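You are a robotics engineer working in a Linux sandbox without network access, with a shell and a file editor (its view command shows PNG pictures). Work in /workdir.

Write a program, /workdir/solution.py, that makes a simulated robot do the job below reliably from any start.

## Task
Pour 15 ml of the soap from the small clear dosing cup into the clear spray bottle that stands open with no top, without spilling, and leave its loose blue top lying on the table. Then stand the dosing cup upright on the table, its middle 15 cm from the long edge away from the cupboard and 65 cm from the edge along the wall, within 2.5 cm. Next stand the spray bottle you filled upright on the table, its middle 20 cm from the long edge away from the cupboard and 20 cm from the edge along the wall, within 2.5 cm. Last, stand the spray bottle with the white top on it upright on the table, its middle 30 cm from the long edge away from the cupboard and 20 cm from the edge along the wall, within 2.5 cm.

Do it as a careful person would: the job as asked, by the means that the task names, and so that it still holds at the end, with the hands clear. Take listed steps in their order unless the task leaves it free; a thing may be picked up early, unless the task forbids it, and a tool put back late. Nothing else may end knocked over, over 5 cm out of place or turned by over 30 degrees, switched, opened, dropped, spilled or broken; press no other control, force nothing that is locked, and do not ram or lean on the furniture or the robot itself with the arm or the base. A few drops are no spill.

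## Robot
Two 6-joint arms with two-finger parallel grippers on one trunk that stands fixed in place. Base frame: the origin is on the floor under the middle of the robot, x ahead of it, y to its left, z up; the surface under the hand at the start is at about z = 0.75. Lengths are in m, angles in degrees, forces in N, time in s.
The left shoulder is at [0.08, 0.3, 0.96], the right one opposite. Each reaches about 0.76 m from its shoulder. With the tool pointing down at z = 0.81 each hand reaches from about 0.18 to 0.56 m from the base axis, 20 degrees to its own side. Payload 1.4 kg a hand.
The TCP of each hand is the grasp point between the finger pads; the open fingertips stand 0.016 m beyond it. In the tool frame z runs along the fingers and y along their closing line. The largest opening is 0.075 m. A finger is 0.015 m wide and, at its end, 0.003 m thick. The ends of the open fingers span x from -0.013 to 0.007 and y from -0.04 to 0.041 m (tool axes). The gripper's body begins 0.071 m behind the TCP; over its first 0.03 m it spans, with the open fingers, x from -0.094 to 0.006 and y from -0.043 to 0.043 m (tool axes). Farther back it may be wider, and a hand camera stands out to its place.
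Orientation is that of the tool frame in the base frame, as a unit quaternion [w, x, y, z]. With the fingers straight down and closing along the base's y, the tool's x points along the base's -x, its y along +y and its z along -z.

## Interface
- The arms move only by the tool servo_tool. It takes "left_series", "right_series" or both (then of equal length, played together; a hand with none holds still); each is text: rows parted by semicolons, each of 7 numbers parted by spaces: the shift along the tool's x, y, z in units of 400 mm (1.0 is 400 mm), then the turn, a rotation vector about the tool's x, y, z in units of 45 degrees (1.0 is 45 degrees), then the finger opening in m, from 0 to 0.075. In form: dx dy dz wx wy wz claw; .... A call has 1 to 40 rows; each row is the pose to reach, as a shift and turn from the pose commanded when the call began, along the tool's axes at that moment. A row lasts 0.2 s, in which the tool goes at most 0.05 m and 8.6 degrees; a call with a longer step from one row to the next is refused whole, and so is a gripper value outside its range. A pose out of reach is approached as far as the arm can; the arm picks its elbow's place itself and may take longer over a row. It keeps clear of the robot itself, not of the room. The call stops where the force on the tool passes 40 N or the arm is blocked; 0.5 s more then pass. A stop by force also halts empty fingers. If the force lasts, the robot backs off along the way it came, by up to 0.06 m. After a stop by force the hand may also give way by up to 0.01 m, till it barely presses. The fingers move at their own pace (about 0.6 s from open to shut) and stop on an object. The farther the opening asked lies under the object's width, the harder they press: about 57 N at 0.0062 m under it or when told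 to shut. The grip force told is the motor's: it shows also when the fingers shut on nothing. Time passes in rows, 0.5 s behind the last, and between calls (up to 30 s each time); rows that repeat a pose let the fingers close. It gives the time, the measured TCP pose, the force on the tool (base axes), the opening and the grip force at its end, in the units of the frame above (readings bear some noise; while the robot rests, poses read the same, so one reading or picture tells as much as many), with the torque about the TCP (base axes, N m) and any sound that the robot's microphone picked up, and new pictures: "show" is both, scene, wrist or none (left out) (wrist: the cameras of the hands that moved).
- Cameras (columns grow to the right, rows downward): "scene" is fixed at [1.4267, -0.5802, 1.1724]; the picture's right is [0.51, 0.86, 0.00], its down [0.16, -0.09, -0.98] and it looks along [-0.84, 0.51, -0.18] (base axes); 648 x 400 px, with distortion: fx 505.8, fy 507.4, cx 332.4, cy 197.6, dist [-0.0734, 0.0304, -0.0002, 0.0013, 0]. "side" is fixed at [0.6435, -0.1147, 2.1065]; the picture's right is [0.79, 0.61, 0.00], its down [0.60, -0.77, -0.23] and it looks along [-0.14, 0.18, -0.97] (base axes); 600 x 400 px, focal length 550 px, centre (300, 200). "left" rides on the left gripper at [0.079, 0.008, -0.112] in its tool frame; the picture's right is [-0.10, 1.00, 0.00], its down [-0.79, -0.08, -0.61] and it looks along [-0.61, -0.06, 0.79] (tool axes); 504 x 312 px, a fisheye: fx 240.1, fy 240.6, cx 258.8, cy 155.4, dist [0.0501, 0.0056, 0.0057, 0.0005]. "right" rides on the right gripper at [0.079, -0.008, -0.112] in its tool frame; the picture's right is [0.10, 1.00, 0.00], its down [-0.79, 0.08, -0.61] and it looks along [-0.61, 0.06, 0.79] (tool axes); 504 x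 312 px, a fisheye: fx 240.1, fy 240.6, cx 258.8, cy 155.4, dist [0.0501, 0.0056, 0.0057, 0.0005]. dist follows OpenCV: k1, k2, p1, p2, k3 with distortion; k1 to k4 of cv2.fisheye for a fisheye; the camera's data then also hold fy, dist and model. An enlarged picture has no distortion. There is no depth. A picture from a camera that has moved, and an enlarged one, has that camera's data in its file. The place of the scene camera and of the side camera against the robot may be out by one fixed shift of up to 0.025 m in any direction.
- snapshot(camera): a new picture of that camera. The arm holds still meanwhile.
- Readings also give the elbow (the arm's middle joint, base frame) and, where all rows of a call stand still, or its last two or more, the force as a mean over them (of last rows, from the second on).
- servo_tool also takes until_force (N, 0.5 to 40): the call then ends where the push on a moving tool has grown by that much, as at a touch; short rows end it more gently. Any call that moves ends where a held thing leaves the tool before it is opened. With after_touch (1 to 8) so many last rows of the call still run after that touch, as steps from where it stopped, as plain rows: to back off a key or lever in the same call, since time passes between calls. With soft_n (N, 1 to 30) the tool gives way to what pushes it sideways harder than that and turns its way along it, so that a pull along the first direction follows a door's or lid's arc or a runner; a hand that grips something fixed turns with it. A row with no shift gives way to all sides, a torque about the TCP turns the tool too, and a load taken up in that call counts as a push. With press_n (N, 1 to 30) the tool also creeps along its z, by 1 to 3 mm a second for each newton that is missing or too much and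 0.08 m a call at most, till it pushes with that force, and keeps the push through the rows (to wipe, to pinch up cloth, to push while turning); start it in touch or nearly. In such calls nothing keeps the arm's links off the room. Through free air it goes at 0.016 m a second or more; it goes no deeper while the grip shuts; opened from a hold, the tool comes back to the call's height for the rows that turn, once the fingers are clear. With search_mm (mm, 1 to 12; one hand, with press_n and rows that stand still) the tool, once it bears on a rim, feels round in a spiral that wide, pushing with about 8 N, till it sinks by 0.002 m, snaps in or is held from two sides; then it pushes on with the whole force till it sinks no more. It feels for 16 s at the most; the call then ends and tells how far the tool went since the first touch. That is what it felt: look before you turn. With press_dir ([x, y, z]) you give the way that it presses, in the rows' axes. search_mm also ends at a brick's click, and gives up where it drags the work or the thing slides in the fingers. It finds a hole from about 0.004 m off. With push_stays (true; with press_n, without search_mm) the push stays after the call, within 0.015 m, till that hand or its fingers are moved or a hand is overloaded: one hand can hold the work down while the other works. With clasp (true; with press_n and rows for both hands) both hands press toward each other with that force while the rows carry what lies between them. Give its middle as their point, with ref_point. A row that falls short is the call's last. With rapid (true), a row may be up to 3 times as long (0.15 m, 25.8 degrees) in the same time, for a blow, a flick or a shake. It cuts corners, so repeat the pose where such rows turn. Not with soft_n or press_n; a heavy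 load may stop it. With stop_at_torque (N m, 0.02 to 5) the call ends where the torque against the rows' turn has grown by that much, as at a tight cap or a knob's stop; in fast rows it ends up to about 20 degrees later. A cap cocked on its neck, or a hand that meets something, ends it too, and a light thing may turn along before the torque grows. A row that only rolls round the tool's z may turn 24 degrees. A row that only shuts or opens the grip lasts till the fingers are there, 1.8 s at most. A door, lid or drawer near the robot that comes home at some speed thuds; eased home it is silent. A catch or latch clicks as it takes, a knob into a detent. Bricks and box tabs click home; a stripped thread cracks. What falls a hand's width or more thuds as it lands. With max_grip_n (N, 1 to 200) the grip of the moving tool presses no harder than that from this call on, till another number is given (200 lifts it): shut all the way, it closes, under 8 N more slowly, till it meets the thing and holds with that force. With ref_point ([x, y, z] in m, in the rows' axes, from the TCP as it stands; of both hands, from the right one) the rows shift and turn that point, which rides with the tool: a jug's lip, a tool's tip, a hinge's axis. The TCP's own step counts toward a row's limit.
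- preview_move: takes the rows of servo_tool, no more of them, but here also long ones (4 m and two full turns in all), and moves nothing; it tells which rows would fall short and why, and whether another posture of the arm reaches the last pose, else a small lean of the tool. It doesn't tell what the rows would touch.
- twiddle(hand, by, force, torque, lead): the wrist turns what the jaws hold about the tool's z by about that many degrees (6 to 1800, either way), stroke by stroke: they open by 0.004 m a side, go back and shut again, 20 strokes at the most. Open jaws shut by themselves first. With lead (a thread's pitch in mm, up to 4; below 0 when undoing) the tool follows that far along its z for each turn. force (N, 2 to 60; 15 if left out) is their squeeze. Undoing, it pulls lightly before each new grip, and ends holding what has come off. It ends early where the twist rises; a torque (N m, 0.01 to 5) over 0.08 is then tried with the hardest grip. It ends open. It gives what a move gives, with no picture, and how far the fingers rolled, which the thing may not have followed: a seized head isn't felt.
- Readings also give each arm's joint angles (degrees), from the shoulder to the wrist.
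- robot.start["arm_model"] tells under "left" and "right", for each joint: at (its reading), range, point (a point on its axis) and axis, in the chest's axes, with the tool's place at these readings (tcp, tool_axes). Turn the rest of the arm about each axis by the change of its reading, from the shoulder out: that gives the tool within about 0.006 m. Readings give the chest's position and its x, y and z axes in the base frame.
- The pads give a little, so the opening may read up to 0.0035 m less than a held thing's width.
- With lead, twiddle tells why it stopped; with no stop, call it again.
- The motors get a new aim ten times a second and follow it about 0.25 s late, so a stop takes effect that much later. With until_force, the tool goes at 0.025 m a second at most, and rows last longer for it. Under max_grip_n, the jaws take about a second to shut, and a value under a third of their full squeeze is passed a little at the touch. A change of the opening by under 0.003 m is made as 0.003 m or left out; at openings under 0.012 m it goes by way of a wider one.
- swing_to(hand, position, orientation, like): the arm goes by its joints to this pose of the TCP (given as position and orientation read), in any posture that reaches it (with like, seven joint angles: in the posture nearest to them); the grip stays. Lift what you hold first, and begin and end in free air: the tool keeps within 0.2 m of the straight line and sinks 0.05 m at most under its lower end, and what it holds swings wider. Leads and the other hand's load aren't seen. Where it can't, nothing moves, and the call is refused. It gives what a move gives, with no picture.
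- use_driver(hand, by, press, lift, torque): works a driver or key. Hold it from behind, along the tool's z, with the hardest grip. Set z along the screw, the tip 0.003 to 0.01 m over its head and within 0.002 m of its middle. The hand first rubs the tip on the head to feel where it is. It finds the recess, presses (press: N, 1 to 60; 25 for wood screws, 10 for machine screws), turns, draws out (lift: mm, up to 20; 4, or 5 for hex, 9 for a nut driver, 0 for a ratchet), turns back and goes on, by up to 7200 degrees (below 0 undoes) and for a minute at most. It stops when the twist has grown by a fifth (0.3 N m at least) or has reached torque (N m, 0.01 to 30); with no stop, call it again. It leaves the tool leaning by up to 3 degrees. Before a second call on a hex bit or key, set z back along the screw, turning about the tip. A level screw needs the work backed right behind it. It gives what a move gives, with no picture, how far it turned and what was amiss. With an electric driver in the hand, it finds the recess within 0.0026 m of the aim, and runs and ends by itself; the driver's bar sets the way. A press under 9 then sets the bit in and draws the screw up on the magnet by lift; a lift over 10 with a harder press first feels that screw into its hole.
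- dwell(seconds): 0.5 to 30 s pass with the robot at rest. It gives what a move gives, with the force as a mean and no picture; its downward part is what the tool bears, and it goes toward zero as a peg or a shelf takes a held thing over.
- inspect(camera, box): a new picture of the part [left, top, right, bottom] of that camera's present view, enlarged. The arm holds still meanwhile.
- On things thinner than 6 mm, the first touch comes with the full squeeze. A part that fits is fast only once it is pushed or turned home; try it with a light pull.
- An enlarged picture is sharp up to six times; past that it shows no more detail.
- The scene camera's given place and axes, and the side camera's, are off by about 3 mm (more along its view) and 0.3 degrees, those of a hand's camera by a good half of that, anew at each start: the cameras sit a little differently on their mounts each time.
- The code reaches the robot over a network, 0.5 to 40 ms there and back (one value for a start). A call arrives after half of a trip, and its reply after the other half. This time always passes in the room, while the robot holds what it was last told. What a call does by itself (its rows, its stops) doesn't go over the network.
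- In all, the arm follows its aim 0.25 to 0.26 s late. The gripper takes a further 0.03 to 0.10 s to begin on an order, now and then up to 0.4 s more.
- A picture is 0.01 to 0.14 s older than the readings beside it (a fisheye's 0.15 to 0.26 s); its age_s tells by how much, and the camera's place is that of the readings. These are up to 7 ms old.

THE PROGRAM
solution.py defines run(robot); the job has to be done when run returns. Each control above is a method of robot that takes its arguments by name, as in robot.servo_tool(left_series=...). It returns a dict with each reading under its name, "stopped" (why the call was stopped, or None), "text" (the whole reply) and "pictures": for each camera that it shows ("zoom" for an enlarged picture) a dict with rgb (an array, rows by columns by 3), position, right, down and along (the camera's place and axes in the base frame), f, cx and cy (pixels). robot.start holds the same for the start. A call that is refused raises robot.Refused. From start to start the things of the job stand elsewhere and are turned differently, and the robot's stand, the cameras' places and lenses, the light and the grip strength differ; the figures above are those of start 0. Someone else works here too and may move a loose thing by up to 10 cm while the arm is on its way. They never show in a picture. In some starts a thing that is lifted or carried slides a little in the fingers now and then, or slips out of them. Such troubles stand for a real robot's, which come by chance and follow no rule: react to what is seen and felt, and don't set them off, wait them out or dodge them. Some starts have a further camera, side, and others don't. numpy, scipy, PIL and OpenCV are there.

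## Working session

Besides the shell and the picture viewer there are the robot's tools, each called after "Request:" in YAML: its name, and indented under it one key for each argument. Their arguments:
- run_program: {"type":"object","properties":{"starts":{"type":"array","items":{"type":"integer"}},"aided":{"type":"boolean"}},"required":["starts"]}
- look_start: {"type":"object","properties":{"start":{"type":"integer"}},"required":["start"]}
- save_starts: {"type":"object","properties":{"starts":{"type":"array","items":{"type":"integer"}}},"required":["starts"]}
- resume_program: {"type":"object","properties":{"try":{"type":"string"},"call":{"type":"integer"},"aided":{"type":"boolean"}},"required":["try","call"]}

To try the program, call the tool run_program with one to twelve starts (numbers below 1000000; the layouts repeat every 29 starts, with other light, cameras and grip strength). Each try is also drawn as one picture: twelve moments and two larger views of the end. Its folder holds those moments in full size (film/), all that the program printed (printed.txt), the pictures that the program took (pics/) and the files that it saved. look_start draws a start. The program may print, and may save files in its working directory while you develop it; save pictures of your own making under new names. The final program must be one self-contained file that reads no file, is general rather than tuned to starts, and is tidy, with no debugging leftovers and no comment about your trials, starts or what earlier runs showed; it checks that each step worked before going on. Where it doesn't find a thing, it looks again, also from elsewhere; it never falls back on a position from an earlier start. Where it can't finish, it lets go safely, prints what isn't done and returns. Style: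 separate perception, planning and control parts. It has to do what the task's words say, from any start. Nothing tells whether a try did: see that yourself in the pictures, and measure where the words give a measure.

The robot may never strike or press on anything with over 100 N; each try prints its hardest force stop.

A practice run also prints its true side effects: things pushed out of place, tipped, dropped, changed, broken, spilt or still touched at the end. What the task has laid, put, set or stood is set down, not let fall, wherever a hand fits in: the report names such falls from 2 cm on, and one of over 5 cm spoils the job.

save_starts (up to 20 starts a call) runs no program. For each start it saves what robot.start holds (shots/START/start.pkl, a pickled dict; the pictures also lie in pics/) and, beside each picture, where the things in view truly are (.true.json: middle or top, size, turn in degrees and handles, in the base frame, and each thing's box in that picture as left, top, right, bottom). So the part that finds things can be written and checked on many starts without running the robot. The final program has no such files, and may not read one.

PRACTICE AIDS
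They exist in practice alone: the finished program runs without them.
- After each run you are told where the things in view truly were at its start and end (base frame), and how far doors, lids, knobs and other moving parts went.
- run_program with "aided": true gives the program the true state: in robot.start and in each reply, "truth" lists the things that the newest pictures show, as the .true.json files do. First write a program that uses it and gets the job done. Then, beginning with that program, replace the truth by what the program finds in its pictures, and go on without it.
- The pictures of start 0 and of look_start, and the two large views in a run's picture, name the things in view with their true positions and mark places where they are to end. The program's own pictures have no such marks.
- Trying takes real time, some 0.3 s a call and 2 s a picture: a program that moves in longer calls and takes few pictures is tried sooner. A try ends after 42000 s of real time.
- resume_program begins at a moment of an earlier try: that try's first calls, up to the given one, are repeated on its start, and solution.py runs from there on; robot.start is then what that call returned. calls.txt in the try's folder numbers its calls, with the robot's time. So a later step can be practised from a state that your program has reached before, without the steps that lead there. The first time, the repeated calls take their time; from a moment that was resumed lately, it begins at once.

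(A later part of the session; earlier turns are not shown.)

```bash
cd /workdir; cat src/3*.py
```

```text
# ---------------------------------------------------------------------------------------------------
# Perception
# ---------------------------------------------------------------------------------------------------

SEARCH_AREA = table_grid(0.18 + 0.003 * np.arange(256), -0.55 + 0.003 * np.arange(352))
SEEN, RECOGNISED, CERTAIN = 0.55, 0.65, 0.8  # share of a thing's edges that show
SOAP, WOOD = (-1, 2, -1), (1, 0, -1)  # mixes of red, green and blue in which these stand out
DRIFT = 0.002  # a thing that is no farther off than this needs no search
NO_BLINDS = np.empty((0, 4))

Fit = namedtuple('Fit', 'pose score doubt view')


def camera_pose(picture):
    axes = np.column_stack([picture[k] for k in ('right', 'down', 'along')])
    return pose(picture['position'], rot(rotvec(axes)))


def in_sight(X, eye, blinds):
    """Which of the points no sphere hides from the eye."""
    centres = blinds[:, :3] - eye
    along = unit(X - eye) @ centres.T
    nearest = np.clip(along, 0, norm(X - eye)[:, None])
    hidden = norm(centres) ** 2 + nearest * (nearest - 2 * along) < blinds[:, 3] ** 2
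    return ~hidden[:, norm(centres) > 0.05].any(1)


class View:
    """An undistorted picture, its camera's pose in the room, and spheres that block the sight."""

    def __init__(self, picture, T, blinds=NO_BLINDS):
        self.rgb = np.ascontiguousarray(picture['rgb'], np.uint8)
        self.f, self.centre = picture['f'], np.array([picture['cx'], picture['cy']])
        self.eye, self.axes, self.blinds = T[:3, 3], T[:3, :3], blinds
        self.fields, self.tints = {}, {}

    def project(self, X):
        d = (X - self.eye) @ self.axes
        return self.centre + self.f * d[..., :2] / np.maximum(d[..., 2:], 1e-3)

    def shows(self, X):
        pixels = self.project(X)
        return ((pixels > 1) & (pixels < np.array(self.rgb.shape[1::-1]) - 2)).all(-1)

    def visible(self, X):
        return in_sight(X, self.eye, self.blinds) & self.shows(X)

    def contour(self, shape, T):
        """The part of a thing's contour that is not hidden."""
        X, N = shape.contour(T, self.eye)
        free = self.visible(X)
        return (X[free], N[free]) if free.mean() > 0.2 else (X, N)

    def pixel_size(self, point):
        return max((point - self.eye) @ self.axes[:, 2] / self.f, 1e-4)

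    def sample(self, image, X):
        return cv2.remap(image, self.project(X).astype(np.float32), None, cv2.INTER_LINEAR)

    def tint(self, mix):
        """A mix of the colour channels that does not depend on the brightness."""
        if mix not in self.tints:
            rgb = cv2.GaussianBlur(np.float32(self.rgb), (0, 0), 1)
            self.tints[mix] = rgb @ np.float32(mix) / (rgb.sum(2) + 10)
        return self.tints[mix]

    def edges(self, point):
        """Sharp edges as vectors of doubled angle, up to 1 long, at a scale that suits the point."""
        sigma = round(2 * max(1.0, 0.0003 / self.pixel_size(point))) / 2
        if sigma not in self.fields:
            field = np.zeros(self.rgb.shape[:2], np.complex64)
            for channel in cv2.split(self.rgb):
                image = cv2.GaussianBlur(np.sqrt(np.float32(channel) + 8), (0, 0), 0.9 * sigma)
                field += (cv2.Sobel(image, -1, 1, 0) + 1j * cv2.Sobel(image, -1, 0, 1)) ** 2
            size = np.sqrt(np.abs(field)) + 1e-4
            around = cv2.GaussianBlur(size, (0, 0), 4 * sigma)
            grain = float(np.percentile(size[::3, ::3], 40))
            field *= np.tanh(np.maximum(size - 0.8 * around, 0) / (around + 1.5 * grain)) / size ** 2
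            self.fields[sigma] = np.dstack([field.real, field.imag])
        return self.fields[sigma]

    def edge_directions(self, X, N):
        t = unit(self.project(X + 1e-3 * np.cross(N, X - self.eye)) - self.project(X))
        return np.stack([t[:, 1] ** 2 - t[:, 0] ** 2, -2 * t[:, 0] * t[:, 1]], -1)

    def edge_match(self, X, N, offsets):
        """How well the picture shows each edge point, at each offset along its normal."""
        field = self.sample(self.edges(X.mean(0)), X[:, None] + N[:, None] * offsets[:, None])
        cosine = (unit(field) * self.edge_directions(X, N)[:, None]).sum(2)
        return norm(field) * np.maximum(cosine, 0) ** 4


def scan(view, contour, shifts, blur):
    """How well a contour matches the picture's edges at each shift."""
    X, N = (a[::2] for a in contour)
    middle = X.mean(0)
    field = cv2.GaussianBlur(view.edges(middle), (0, 0), max(blur / view.pixel_size(middle), 0.3))
    seen = view.sample(field, X + shifts.reshape(-1, 1, 3))
    return np.einsum('spk,pk->s', seen, view.edge_directions(X, N)).reshape(shifts.shape[:-1]) / len(X)


def peaks(score, size):
    return zip(*np.nonzero((score == cv2.dilate(score, np.ones((size, size)))) & (score > 0)))


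def share_shown(support):
    return np.minimum(support / 0.4, 1).mean()


def refine(view, shape, T, reach, lean):
    """Draw the pose onto the edges within reach; the thing's axis is expected to turn by no more than lean.

    The score is the share of the edges that show, lowered if most of the thing is hidden. The doubt is the
    covariance of a shift and of a turn about the thing's middle.
    """
    axis = T[:3, 2]
    for width in np.geomspace(reach, 0.0004, 12):
        middle = apply(T, shape.middle)
        width = max(width, view.pixel_size(middle))
        offsets = np.linspace(-2.5, 2.5, 31) * width
        X, N = view.contour(shape, T)
        likely = view.edge_match(X, N, offsets) ** 3 * np.exp(-0.5 * (offsets / width) ** 2) + 1e-9
        support = likely.max(1) ** (1 / 3)
        weight = (support / (4 * width)) ** 2
        A = np.hstack([N, np.cross(X - middle, N)])
        evidence = A.T @ (A * weight[:, None])
        pull = 1.3 * A.T @ (weight * (likely @ offsets) / likely.sum(1))
        pull[3:] += np.cross(T[:3, 2], axis) / lean ** 2
        step = np.linalg.solve(evidence + inv(scatter(0.03, lean)), pull)
        T = pose(step[:3]) @ turn_about(middle, step[3:]) @ T
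    depth = np.r_[0.015 * (middle - view.eye), 0, 0, 0]
    doubt = inv(evidence + np.eye(6)) + np.outer(depth, depth) + scatter(0.0003, 0.8 * DEG)
    visible = view.visible(shape.contour(T, view.eye)[0]).mean()
    return Fit(T, share_shown(support) * min(2 * visible, 1), doubt, view)


def shore_shown(view, T):
    """The share that shows of the best level line round the wall of a cup at T."""
    shores = revolve([(CUP.bore_at(level), level) for level in np.arange(0.006, 0.04, 0.001)])
    X = shores.reshape(-1, 3)
    N = ring_normals(X, apply(inv(T), view.eye)) @ T[:3, :3].T
    support = view.edge_match(apply(T, X), N, np.linspace(-0.0006, 0.0006, 7)).max(1)
    return max(map(share_shown, support.reshape(len(shores), -1)))


def judged_by_soap(found):
    """The fit of an upright cup, rated down if its foot lacks soap and, from close by, up for the soap's shore.

    Against the light the clear rim hardly shows, and the soap with its shadow looks like a cup.
    """
    T, score, _, view = found
    if norm(T[:3, 3] - view.eye) < 0.36:
        score = max(score, (score + shore_shown(view, T)) / 2)
    green = np.median(view.sample(view.tint(SOAP), apply(T, revolve([(0.014, 0.002)]))))
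    return found._replace(score=score - np.interp(green, [0.015, 0.045], [0.25, 0]))


def best_fit(view, shape, guesses, shifts, lean, likely=0.06):
    """Try each guess at a pose with each shift of a grid, and refine the first guess and the best matches.

    The farther a fit lies from the first guess, measured by the likely distance, the better it has to be.
    """
    starts = [(np.inf, guesses[0])]
    for T in guesses:
        score = scan(view, view.contour(shape, T), shifts, 0.0008)
        starts += [(score[i], pose(shifts[i]) @ T) for i in peaks(score, 5)]
    starts.sort(key=lambda start: -start[0])
    fits = [refine(view, shape, T, DRIFT, lean) for _, T in starts[:7]]
    if shape is CUP and tilt_of(guesses[0]) < 10 * DEG:
        fits = [judged_by_soap(found) for found in fits]

    def merit(found):
        shift, turn = norm(discrepancy(shape, guesses[0], found).reshape(2, 3))
        return found.score + 0.05 * (found is fits[0]) - 0.1 * (shift ** 2 + (turn / 8) ** 2) / likely ** 2

    return max(fits, key=merit)


def shift_grid(a, b, reach):
    steps = np.arange(-reach, reach + 1e-6, 0.0015)
    return steps[:, None, None] * a + steps[:, None] * b


def fit(view, shape, expected, reach, lean):
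    """The thing's best pose within reach of the expected one."""
    if reach <= DRIFT:
        return refine(view, shape, expected, reach, lean)
    middle = apply(expected, shape.middle)
    ray, layer = unit(middle - view.eye), 0.05 * norm(middle - view.eye)
    across, layers = unit(np.cross(ray, view.axes[:, 1])), int(min(reach, 0.04) / layer)
    guesses = [pose(ray * depth * layer) @ turn_about(middle, ray * roll * lean) @ expected
               for roll in ((0, -1.5, 1.5) if lean > DEG else (0,))
               for depth in sorted(range(-layers, layers + 1), key=abs)]
    shifts = shift_grid(across, np.cross(ray, across), reach)
    return best_fit(view, shape, guesses, shifts, lean, min(0.8 * reach + 0.4 * layer, 0.06))


def fit_held(view, shape, before, hand):
    """The fit of a held thing: where it was, unless it fits clearly better turned or slid, a little or far down."""
    near = refine(view, shape, before, 0.0007, DEG)
    if near.score > CERTAIN:
        return near
    jaws, axis = hand[:3, 1], before[:3, 2]
    guesses = [turn_about(hand[:3, 3], jaws * turn * DEG) @ before for turn in sorted(range(-18, 19, 3), key=abs)]
    shifts = shift_grid(axis, np.cross(jaws, axis), 0.018)
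    fits = [best_fit(view, shape, [T @ pose(-UP * slide) for T in guesses], shifts, DEG)
            for slide in (0, 0.026) if slide < shape.height - shape.grip_height]
    far = max(fits, key=lambda found: found.score)
    return far if far.score > near.score + 0.12 else near


def likely_places(view, shape):
    """Places on the table where the picture may show the thing standing, the likeliest first."""
    cell, score = 32, np.zeros(SEARCH_AREA.shape[:2])
    for i, j in itertools.product(*(range(0, n, cell) for n in score.shape)):
        part = SEARCH_AREA[i:i + cell, j:j + cell]
        if view.shows(part + shape.middle).any():
            centre = part.mean((0, 1))
            score[i:i + cell, j:j + cell] = scan(view, shape.contour(pose(centre), view.eye), part - centre, 0.001)
    return [SEARCH_AREA[i] for i in sorted(peaks(score, 15), key=lambda i: -score[i])[:8]]


def discrepancy(shape, expected, found):
    """The shift of a thing's middle and the turn of its axis from where it was expected to its fit."""
    shift = apply(found.pose, shape.middle) - apply(expected, shape.middle)
    return np.r_[shift, rotvec(align(expected, found.pose)[:3, :3])]


def standing(foot, eye):
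    """The upright pose on the table that lies on the line of sight to a thing's foot."""
    return pose(eye + (foot - eye) * (TABLE_Z - eye[2]) / (foot[2] - eye[2]))


def soap_amount(view, shape, T):
    """The soap in a vessel that stands at T, read off the far shore of its surface."""
    levels, band = np.arange(-0.002, 0.046, 0.0001), 10
    angles = heading_of(-apply(inv(T), view.eye)) + np.linspace(-55, 55, 45) * DEG
    r = shape.bore_at(levels)[:, None]
    shores = np.dstack([r * np.cos(angles), r * np.sin(angles), levels[:, None] + 0 * angles])
    green = np.median(view.sample(view.tint(SOAP), apply(T, shores)), 1)
    drop = np.convolve(green, np.repeat([-1, 1], band) / band, 'valid')
    return shape.volume_at(levels[drop.argmax() + band] - MENISCUS) if drop.max() > 0.02 else 0.0


def wood_border(view, grid):
    """For each point of a grid on the table: the length of wood border that faces -x, and +y, there."""
    wood = view.tint(WOOD)
    pixels, borders = view.project(grid), []
    for axis, sign in ((0, 1), (1, -1)):
        tangent, inward = unit(np.gradient(pixels, axis=1 - axis)), sign * np.gradient(pixels, axis=axis)
        inward = 2 * unit(inward - tangent * (inward * tangent).sum(-1, keepdims=True))
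        inside, outside = (cv2.remap(wood, np.float32(pixels + d), None, cv2.INTER_LINEAR, borderValue=np.nan)
                           for d in (inward, -inward))
        borders.append(np.nan_to_num(np.tanh((inside - outside) / 0.08)) * norm(grid[0, 1] - grid[0, 0]))
    return np.array(borders)


def find_table(views):
    """The pose of the table's near corner at the wall, with x along the wall, or None."""
    grid = table_grid(np.arange(0.12, 0.9, 0.003), np.arange(-0.4, 0.75, 0.003))

    def best_corner(yaw):
        R = rot(UP * yaw)
        long_edge, wall_edge = np.mean([wood_border(view, grid @ R.T) for view in views], 0)
        long_edge, wall_edge = long_edge.cumsum(1), wall_edge[::-1].cumsum(0)[::-1]
        i = np.unravel_index((long_edge + wall_edge).argmax(), long_edge.shape)
        return long_edge[i] + wall_edge[i], yaw, min(long_edge[i], wall_edge[i]), pose(R @ grid[i], R)

    yaw = 0
    for steps in (np.arange(-20, 21) * DEG, np.arange(-3, 4) * DEG / 4):
        _, yaw, seen, table = max(map(best_corner, yaw + steps))
    return table if seen > 0.05 else None


def find_clutter(views, table, poses):
    """Points in whatever else is on the table: it stands out from the wood in all views that show it."""
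    grid = table_grid(np.arange(0.08, 0.62, 0.01), np.arange(-0.95, -0.06, 0.01)).reshape(-1, 1, 3)
    columns = apply(table, grid + UP * (np.arange(0.01, 0.12, 0.01)[:, None] - TABLE_Z))
    seen = np.array([view.shows(columns) for view in views])
    filled = seen.any(0)
    for view, shown in zip(views, seen):
        green = cv2.GaussianBlur(view.rgb[..., 1], (0, 0), 1)
        wood = cv2.medianBlur(green, int(0.13 / view.pixel_size(columns.mean((0, 1)))) | 1)
        odd = np.uint8((green > 1.8 * wood) & (view.tint(WOOD) < 0.06))
        for shape, T in poses.items():
            cv2.fillConvexPoly(odd, cv2.convexHull(np.int32(view.project(shape.hull(T, 0.005)))), 0)
        filled &= (view.sample(cv2.dilate(odd, np.ones((3, 3))), columns) > 0) | ~shown
    return columns[np.logical_and.accumulate(filled, 1)]


class Camera:
    """Takes enlarged pictures of given parts of the room. It is fixed, or rides on an arm."""

    def __init__(self, robot, name, arm=None):
        self.robot, self.name, self.arm = robot, name, arm
        self.lens = robot.start['pictures'][name]
        self.size = np.array(self.lens['rgb'].shape[1::-1])
        self.mount = inv(arm.pose if arm else np.eye(4)) @ camera_pose(self.lens)
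        self.error, self.lean = (0.005, 3 * DEG) if arm else (0.0015, 0.3 * DEG)  # how far off it shows things

    @property
    def pose(self):
        return self.arm.pose @ self.mount if self.arm else self.mount

    def is_above(self, T):
        return unit(self.pose[:3, 3] - T[:3, 3])[2] > 0.8

    def centred(self, seen, point):
        """A fixed copy of the camera, shifted so that what it has seen lies in line with the point."""
        twin, ray = copy.copy(self), unit(seen - self.pose[:3, 3])
        twin.arm, twin.error, twin.mount = None, 0.0004, pose(np.cross(ray, np.cross(ray, seen - point))) @ self.pose
        return twin

    def pixels(self, X):
        d = apply(inv(self.pose), X)
        angle = np.arctan2(norm(d[:, :2]), d[:, 2])
        t = angle if self.lens.get('model') == 'fisheye' else np.tan(np.minimum(angle, 1))
        k1, k2 = self.lens.get('dist', (0, 0))[:2]
        radius = self.lens['f'] * t * (1 + k1 * t ** 2 + k2 * t ** 4)
        return unit(d[:, :2]) * radius[:, None] + [self.lens['cx'], self.lens['cy']]

    def enlarge(self, low, high, blinds=NO_BLINDS):
        box = [int(v) for v in (*np.maximum(low, 0), *np.minimum(high, self.size))]
        return View(self.robot.inspect(camera=self.name, box=box)['pictures']['zoom'], self.pose, blinds)

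    def look(self, X, blinds=NO_BLINDS):
        """A view that holds these points, or None if their middle lies outside the picture."""
        pixels = self.pixels(X)
        middle = (pixels.min(0) + pixels.max(0)) / 2
        half = np.maximum(np.ptp(pixels, axis=0), self.size.min() / 6) / 2
        inside = ((middle > 0) & (middle < self.size)).all()
        return self.enlarge(middle - half, middle + half, blinds) if inside else None

    def overview(self, zoom):
        """One large view of the table, put together from enlarged parts."""
        size, f = self.size * zoom, self.lens['f'] * zoom
        centre = np.array([self.lens['cx'], self.lens['cy']]) * zoom
        canvas = np.zeros((size[1], size[0], 3), np.uint8)
        tiles = self.pixels(SEARCH_AREA[::8, ::8].reshape(-1, 3)) * zoom // self.size
        for tile in np.unique(tiles[((tiles >= 0) & (tiles < zoom)).all(1)], axis=0):
            part = self.enlarge(tile * self.size / zoom - 5, (tile + 1) * self.size / zoom + 5)
            M = np.column_stack([np.eye(2) * f / part.f, centre - part.centre * f / part.f])
            cv2.warpAffine(part.rgb, M, size.tolist(), canvas, borderMode=cv2.BORDER_TRANSPARENT)
        return View(dict(rgb=canvas, f=f, cx=centre[0], cy=centre[1]), self.pose)

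    def measure(self, shape, expected, reach, lean, blinds):
        """The thing's fit in a new picture, or None if it is hidden or not near the expected pose."""
        eye = self.pose[:3, 3]
        if in_sight(shape.contour(expected, eye)[0], eye, blinds).mean() < 0.3:
            return None
        view = self.look(shape.hull(expected, reach + 0.005), blinds)
        found = view and fit(view, shape, expected, reach, lean)
        return found if found and found.score > SEEN else None

    def search(self, shape, overview, blinds):
        """The thing's fit wherever it stands, or None; its likeliest places get a closer look."""
        guesses = [fit(overview, shape, pose(place), 0.003, self.lean) for place in likely_places(overview, shape)]
        fits = []
        for guess in sorted(guesses, key=lambda f: -f.score)[:3]:
            found = self.measure(shape, guess.pose, 0.008, self.lean, blinds)
            if found and found.score > RECOGNISED and abs(found.pose[2, 3] - TABLE_Z) < 0.05:
                fits.append(found)
                if found.score > CERTAIN:
                    break
        return max(fits, key=lambda f: f.score, default=None)


class Room:
    """What is known of the table and of the things that stand on it."""

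    def __init__(self, robot, arms):
        self.cameras = [Camera(robot, name) for name in ('scene', 'side') if name in robot.start['pictures']]
        self.arms, self.aligned = arms, set()
        self.poses, self.table, self.clutter = {}, None, np.empty((0, 3))

    def place(self, from_long_edge, from_wall):
        return apply(self.table, [from_long_edge, -from_wall, 0])

    def missing(self):
        return [shape for shape in SHAPES if shape not in self.poses]

    def all_poses(self):
        return {**self.poses, **{arm.load: arm.load_pose for arm in self.arms if arm.load}}

    def onlookers(self, busy=None):
        """The fixed cameras and those of the hands that are not busy."""
        return self.cameras + [arm.camera for arm in self.arms if arm is not busy]

    def blinds(self, shape):
        """Spheres for all that may hide the thing: the arms and the other things."""
        others = [other.spheres(T) for other, T in self.all_poses().items() if other is not shape]
        return np.vstack(others + [arm.spheres for arm in self.arms])

    def measure(self, camera, shape, reach):
        lean = camera.lean if shape in self.poses else 5 * DEG
        return camera.measure(shape, self.all_poses()[shape], reach, lean, self.blinds(shape))

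    def locate(self, camera, shape):
        """The fit of a standing thing about its known place, or None."""
        slack = camera.arm.slack(apply(self.poses[shape], shape.middle)) if camera.arm else 0
        return self.measure(camera, shape, min(0.01 + slack, 0.09))

    def sight(self, arm, shape, reach=None):
        """Clues to a hand's pose from its camera's view of a standing thing."""
        found = self.measure(arm.camera, shape, reach) if reach else self.locate(arm.camera, shape)
        return [arm.clue(shape, self.poses[shape], found, hand=-1)] if found else []

    def track(self, arm, cameras, reach):
        """Clues to the pose of a hand's load from other cameras."""
        return [arm.clue(arm.load, arm.load_pose, found, scatter(camera.error, 1.5 * DEG), hand=1, hold=1)
                for camera in cameras if (found := self.measure(camera, arm.load, reach))]

    def orient(self, arm, shapes):
        """Correct the hand's pose by those of the things that its camera shows. Tells whether there are any."""
        nearest_first = sorted(shapes, key=lambda shape: norm(self.poses[shape][:3, 3] - arm.pose[:3, 3]))
        return any([arm.learn(self.sight(arm, shape)) for shape in nearest_first])

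    def survey(self):
        """Find the things and the table afresh, and shift the fixed cameras so that they agree on them."""
        self.poses, views = {}, []
        for camera in self.cameras:
            view = camera.overview(3)
            fits = {shape: camera.search(shape, view, self.blinds(shape)) for shape in SHAPES}
            feet, shift = {shape: found.pose[:3, 3] for shape, found in fits.items() if found}, np.zeros(3)
            if feet and camera not in self.aligned:
                errors = [self.poses[shape][:3, 3] - foot for shape, foot in feet.items() if shape in self.poses]
                errors = [error for error in errors if norm(error) < 0.06]
                shift = np.median(errors or [UP * (TABLE_Z - foot[2]) for foot in feet.values()], 0)
                camera.mount, view.eye = pose(shift) @ camera.mount, view.eye + shift
                self.aligned.add(camera)
            for shape, foot in feet.items():
                self.poses.setdefault(shape, standing(foot + shift, view.eye))
            views.append(view)
        if self.table is None:
            self.table = find_table(views)

    def search(self, arm):
        """Look for what is still missing with a hand's camera."""
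        self.orient(arm, self.poses)
        view = arm.camera.overview(3)
        for shape in self.missing():
            found = arm.camera.search(shape, view, self.blinds(shape))
            if found:
                self.poses[shape] = pose(np.r_[found.pose[:2, 3], TABLE_Z])
        if self.table is None:
            self.table = find_table([view])

    def follow(self, shape, cameras):
        """The pose of a standing thing where it was or round about, or None if no camera shows it."""
        for camera in cameras:
            found = self.measure(camera, shape, 0.01 + 3 * camera.error)
            if found and found.score > RECOGNISED:
                return standing(found.pose[:3, 3], found.view.eye)
        around = apply(self.poses[shape], revolve([(0.15, 0), (0.15, shape.height)]).reshape(-1, 3))
        for camera in cameras:
            view = camera.look(around)
            found = view and camera.search(shape, view, self.blinds(shape))
            if found and norm(found.pose[:2, 3] - self.poses[shape][:2, 3]) < 0.15:
                return standing(found.pose[:3, 3], found.view.eye)
        return None

    def update(self, busy=None):
        """Look at all that stands again. Tells how far each thing that is in sight has moved."""
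        before = dict(self.poses)
        seen = {shape: T for shape in before if (T := self.follow(shape, self.cameras)) is not None}
        self.poses.update(seen)
        for arm in self.arms:
            if arm is not busy and before.keys() - seen.keys() and self.orient(arm, seen):
                for shape in before.keys() - seen.keys():
                    if (T := self.follow(shape, [arm.camera])) is not None:
                        seen[shape] = T if norm(T[:3, 3] - before[shape][:3, 3]) > 0.02 else before[shape]
                self.poses.update(seen)
        self.clutter = find_clutter([camera.overview(1) for camera in self.cameras], self.table, self.all_poses())
        return {shape: norm(T[:3, 3] - before[shape][:3, 3]) for shape, T in seen.items()}

    def amount_in(self, shape):
        """The soap in a standing vessel, by the cameras that show it best; a flat view counts the most."""
        cameras = [camera for camera in self.onlookers() if not camera.is_above(self.poses[shape])]
        fits = [found for camera in cameras if (found := self.locate(camera, shape))]
        if not fits:
            raise Trouble(f'the level in the {shape.name} is not seen')
        best = max(found.score for found in fits)
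        amounts, slopes = np.transpose([(soap_amount(view, shape, T), unit(view.eye - T[:3, 3])[2])
                                        for T, score, _, view in fits if score > best - 0.08])
        return np.average(amounts, weights=(amounts > 0) / slopes ** 2 + 1e-6)

    def height_of(self, arm):
        """How high the arm's load hangs: where the line of sight to its foot passes over its place."""
        T = arm.load_pose
        for camera in self.onlookers(arm):
            found = not camera.is_above(T) and self.measure(camera, arm.load, 0.012)
            if found:
                eye, ray = found.view.eye, found.pose[:3, 3] - found.view.eye
                return eye[2] + ray[2] * norm(T[:2, 3] - eye[:2]) / norm(ray[:2]) - TABLE_Z
        return T[2, 3] - TABLE_Z
```

```bash
cd /workdir; cat src/1*.py; cat dev/build.sh; cat dev/ed.py; cat dev/t_spin.py; cat dev/trace.py
```

```text
"""Dose 15 ml of soap into the open spray bottle, then stand the cup and both bottles at their places.

Things are found by fitting their outlines to enlarged pictures. All places are given in the room
frame, which is the base frame as the fixed cameras see it; each arm learns from the pictures how its
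readings relate to that frame. Lengths are in m, angles in radians and amounts in ml.
"""
import copy
import itertools
from collections import namedtuple

import cv2
import numpy as np
from scipy.spatial.distance import cdist
from scipy.spatial.transform import Rotation

DEG = np.pi / 180
UP = np.array([0.0, 0.0, 1.0])
TABLE_Z = 0.75


class Trouble(Exception):
    """A step did not work out, but may be tried again."""


# ---------------------------------------------------------------------------------------------------
# Geometry: poses are 4 x 4 matrices, alone or in stacks
# ---------------------------------------------------------------------------------------------------

def norm(v):
    return np.linalg.norm(v, axis=-1)


def unit(v):
    return v / (norm(v)[..., None] + 1e-12)


def rot(vector):
    return Rotation.from_rotvec(np.reshape(vector, (-1, 3))).as_matrix().reshape(*np.shape(vector), 3)


def rotvec(R):
    return Rotation.from_matrix(R).as_rotvec()


def pose(place, R=np.eye(3)):
    T = np.zeros(np.broadcast_shapes(np.shape(place)[:-1], R.shape[:-2]) + (4, 4))
    T[..., :3, :3], T[..., :3, 3], T[..., 3, 3] = R, place, 1
    return T


def inv(T):
    return np.linalg.inv(T)


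def apply(T, X):
    """Carry one point or an array of points by each pose."""
    X = np.asarray(X, float)
    moved = X @ np.swapaxes(T[..., :3, :3], -1, -2)
    return moved + (T[..., :3, 3] if X.ndim == 1 else T[..., None, :3, 3])


def turn_about(point, vector):
    R = rot(vector)
    return pose(point - R @ point, R)


def angle_about(axis, a, b):
    return np.arctan2(np.cross(a, b) @ axis, (a * b).sum(-1) - (a @ axis) * (b @ axis))


def direction(heading):
    return np.array([np.cos(heading), np.sin(heading), 0.0])


def heading_of(v):
    return np.arctan2(v[1], v[0])


def tilt_of(T):
    return np.arccos(np.clip(T[2, 2], -1, 1))


def table_grid(xs, ys):
    return np.stack(np.broadcast_arrays(xs[:, None], ys, TABLE_Z), -1)


def raised(T, level):
    return pose(UP * max(level - T[2, 3], 0)) @ T


def scatter(shift, turn):
    """The covariance of a small motion: a shift and a turn, each alike in all directions."""
    return np.diag(np.repeat([shift, turn], 3) ** 2)


def align(A, B):
    """The motion with the least turn that lays a round thing's foot and axis at A onto those at B."""
    a, b = A[:3, 2], B[:3, 2]
    turn = unit(np.cross(a, b)) * np.arccos(np.clip(a @ b, -1, 1))
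    return pose(B[:3, 3] - A[:3, 3]) @ turn_about(A[:3, 3], turn)


def blend(A, B, shares):
    """The poses at these shares of the straight way from A to B."""
    shift, turn = B[:3, 3] - A[:3, 3], rotvec(B[:3, :3] @ A[:3, :3].T)
    return pose(A[:3, 3] + np.outer(shares, shift), rot(np.outer(shares, turn)) @ A[:3, :3])


def between(A, B, step, turn, eased=False):
    """Poses on the straight way from A (left out) to B, no further apart than step and turn."""
    change = inv(A) @ B
    count = max(norm(change[:3, 3]) / step, norm(rotvec(change[:3, :3])) / turn, 1e-6) * (np.pi / 2 if eased else 1)
    shares = np.linspace(0, 1, int(np.ceil(count)) + 1)[1:]
    return blend(A, B, (1 - np.cos(np.pi * shares)) / 2 if eased else shares)


def through(waypoints, step, turn, eased=False):
    return np.concatenate([between(A, B, step, turn, eased) for A, B in zip(waypoints, waypoints[1:])])


#!/bin/bash
# build.sh [final|noside]
cd /workdir; cat src/*.py > solution.py
[ "$1" = final ] && exit
echo "_NO_SIDE = $([ "$1" = noside ] && echo True || echo False)" >> solution.py; cat dev/trace.py >> solution.py
python3 -c "import solution" && rm -rf __pycache__
def sub(f,a,b,n=1):
    s=open(f).read(); assert s.count(a)==n,(f,a,s.count(a))
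    open(f,'w').write(s.replace(a,b))
G,M,P,L,C,J=['/workdir/src/'+x for x in ('1_geometry.py','2_models.py','3_perception.py','4_planning.py','5_control.py','6_job.py')]
import fake; from fake import *
import itertools as it
f,l=brimming_tilt(20),draining_tilt(5)
for i in range(29):
    fake.R=Fake(i); h=Handler(fake.R); h.survey(); P=h.planner; out=[]
    for spins in ((45,),(35,),(30,)):
        def pour(self,arm,hold,first,last):
            bottle=self.poses[OPEN_BOTTLE]; o,w=heading_of(bottle[:3,3]-arm.model.points[0]),arm.model.inward
            return cheapest(Plan(self.pouring(arm,hold,Pour(bottle,o+w*a*DEG,-w*s*DEG),first,last)+((a-85)/100)**2,a) for a,s in it.product(range(55,126,10),spins))
        Planner.pour=pour; c,ch=P.dosing(f,l)
        out.append('%5.2f'%c+(' %s%3d'%(ch[0].side[0],P.without(CUP).pour(ch[0],hold_for(CUP,np.arcsin(-ch[1][2,2])),f,l).choice) if ch else '     '))
    b=P.poses[OPEN_BOTTLE][:3,3]; print('%2d'%i,*out,'r',[round(float(norm((b-a.model.points[0])[:2])),2) for a in h.arms],b[:2])


# ======== development trace (not part of the final file) ========
import pickle as _pk, time as _tm, traceback as _tb
np.set_printoptions(precision=1, suppress=True, linewidth=200)
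_TN = {CUP: 'dosing cup', OPEN_BOTTLE: 'tall spray bottle', CAPPED_BOTTLE: 'slim spray bottle'}
_SN = {CUP: 'cup', OPEN_BOTTLE: 'bot', CAPPED_BOTTLE: 'slim'}
_S = dict(n=0, t=0, truth={}, cam='', fits=[], views=[], calls=[]); _LOG = []
def _p(*a): _LOG.append('%6.1f ' % _S['t'] + ' '.join(str(x) for x in a))
class _Robot:
    def __init__(s, r):
        s.r, s.start, s.Refused = r, dict(r.start), r.Refused
        if _NO_SIDE: s.start['pictures'] = {k: v for k, v in r.start['pictures'].items() if k != 'side'}
        _S['truth'].update({t['name']: t for t in r.start.get('truth', [])})
    def __getattr__(s, name):
        def call(**kw):
            r = getattr(s.r, name)(**kw)
            _S['t'] = r.get('time', _S['t']); _S['truth'].update({t['name']: t for t in r.get('truth') or []})
            if name == 'inspect': _S['n'] += 1; _S['cam'] = kw['camera']
            else: _S['calls'].append((name, kw, {k: v for k, v in r.items() if k != 'pictures'}))
            if r['stopped']: _p('STOPPED', r['stopped'])
            for k in r:
                if 'sound' in k or 'heard' in k: _p('SOUND', r[k])
            return r
        return call
def _wrap(owner, name, after=None, before=None):
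    f = owner[name] if isinstance(owner, dict) else getattr(owner, name, None)
    if f is None: return
    def g(*a, **k):
        if before: before(*a, **k)
        r = f(*a, **k)
        if after: after(r, *a, **k)
        return r
    owner.__setitem__(name, g) if isinstance(owner, dict) else setattr(owner, name, g)
def _view(v, cam, *a): v.n, v.cam = _S['n'], cam.name; _S['views'].append((v.n, v.cam, v.eye.copy(), v.axes.copy()))
def _fit(F, view, shape, expected, reach=0, lean=0, *a):
    if not hasattr(view, 'n'): return
    held = isinstance(reach, np.ndarray)
    if held: reach, lean = 0.02, DEG
    d = apply(F.pose, shape.middle) - apply(expected, shape.middle)
    _S['fits'].append((view.n, view.cam, _SN[shape], expected, reach, lean, F.pose, F.score, view.eye.copy(), view.axes.copy(), view.blinds, dict(_S['truth'])))
    _p('   #%d %-5s %-4s %.2f vis %.2f' % (view.n, 'HELD' if held else view.cam, _SN[shape], F.score, len(view.contour(shape, F.pose)[0]) / len(shape.contour(F.pose, view.eye)[0])), d * 1e3, rotvec(align(expected, F.pose)[:3, :3]) / DEG, 'tilt %.1f' % (tilt_of(F.pose) / DEG))
def _true(shape, T):
    t = _S['truth'].get(_TN[shape])
    if not t: return ''
    return 'vs truth %s tilt %.1f/%s' % ((apply(T, UP * t['size'][2] / 2) - t['centre']) * 1e3, tilt_of(T) / DEG, t['tilt'])
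def _pre(arm, *a, **k): _S['before'] = arm.pose
def _corr(ok, arm, *a, **k):
    _p('  learn', ok, (arm.pose[:3, 3] - _S['before'][:3, 3]) * 1e3, 'shift', np.round(arm.shift[:3, 3] * 1e3), 'twist', rotvec(arm.twist[:3, :3]) / DEG,
       *((_true(arm.load, arm.load_pose), 'hold', apply(inv(arm.hold), 0 * UP) * 1e3, '%.1f' % (np.arcsin(-arm.hold[2, 2]) / DEG)) if arm.load else ()))
def _follow(_, arm, way, free=True):
    r = _S['calls'][-1][2]
    _p('  move', arm.side, len(way), 'to', np.round(way[-1][:3, 3] * 1e3), 'miss', (arm.pose[:3, 3] - way[-1][:3, 3]) * 1e3, 'q', np.round(arm.joints(arm.pose) / DEG), 'F', np.round(r[arm.side + '_force']), 'w %.1f' % (arm.width * 1e3))
_wrap(Camera, 'enlarge', _view); _wrap(globals(), 'fit', _fit); _wrap(globals(), 'fit_held', _fit); _wrap(Handler, 'has_slipped', lambda r, *a: r and _p('SLIPPED')); _wrap(Arm, 'learn', _corr, _pre); _wrap(Arm, 'follow', _follow)
_wrap(globals(), 'soap_amount', lambda r, v, sh, *a: _p('      soap', _SN[sh], v.cam, '%.2f ml' % r))
_wrap(globals(), 'find_table', lambda T, v: _p('table', None if T is None else (T[:3, 3] * 1e3, round(heading_of(T[:3, 0]) / DEG, 2))))
def _chosen(p, why):
    _p(' plan', why, '%.2f' % p.cost)
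    if isinstance(p.choice, Pour): _G['pour'] = p.choice
_G = {}
_wrap(globals(), 'chosen', before=_chosen)
_wrap(Room, 'height_of', lambda h, room, arm: _p('  height %.1f' % (h * 1e3), _S['truth'].get(_TN[arm.load], {}).get('foot_top_z'), _S['truth'].get(_TN[arm.load], {}).get('tilt')))
_wrap(Room, 'update', lambda m, room, *a: _p('update', *['%s %s %s' % (_SN[s], T[:2, 3] * 1e3, _true(s, T)) for s, T in room.poses.items()], 'clutter', len(room.clutter)))
def _watch(ml, d, *a):
    pour, C = _G['pour'], d.arm.load_pose; R = rot(-UP * pour.heading); rel = apply(C, pour.lip) - apply(pour.bottle, UP * OPEN_BOTTLE.height); extra = ()
    if _S['truth']:
        c, b = (_S['truth'][_TN[s]] for s in (CUP, OPEN_BOTTLE))
        extra = ('true', R @ (rel + np.subtract(c['centre'], b['centre']) - apply(C, CUP.middle) + apply(pour.bottle, OPEN_BOTTLE.middle)), c['tilt'])
    _p(' WATCH lip', R @ rel * 1e3, 'tilt %.1f ml %.2f' % (tilt_of(C) / DEG, ml or 0), *[x * 1e3 if isinstance(x, np.ndarray) else x for x in extra])
_wrap(Doser, 'aim', _watch); _wrap(Doser, 'level', lambda ml, d, g: tilt_of(d.arm.load_pose) > 1 and _watch(ml, d))
for _n in ('take', 'put', 'set_down', 'park', 'survey', 'let_go'):
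    _wrap(Handler, _n, before=lambda *a, _n=_n, **k: _p(_n.upper(), *[_SN[x] for x in a if isinstance(x, Shape)]))
_wrap(Trouble, '__init__', before=lambda s, *a: _p('TROUBLE', *a))
_run = run
def run(robot):
    t0, c0 = _tm.time(), _tm.process_time()
    try: _run(_Robot(robot))
    except Exception: _p(_tb.format_exc()); print(_tb.format_exc()[-600:])
    open('trace.txt', 'w').write('\n'.join(_LOG) + '\n'); _pk.dump(_S, open('trace.pkl', 'wb'))
    import resource; print('pictures', _S['n'], 'MB', resource.getrusage(0).ru_maxrss // 1024, 'real %.0f cpu %.0f' % (_tm.time() - t0, _tm.process_time() - c0), [l for l in _LOG if 'SLIPPED' in l or 'SOUND' in l])
_wrap(globals(), 'chosen', before=lambda p, why: isinstance(p.choice, Pour) and _p(' POUR spin %.0f heading %.0f' % (p.choice.spin / DEG, p.choice.heading / DEG)))
```

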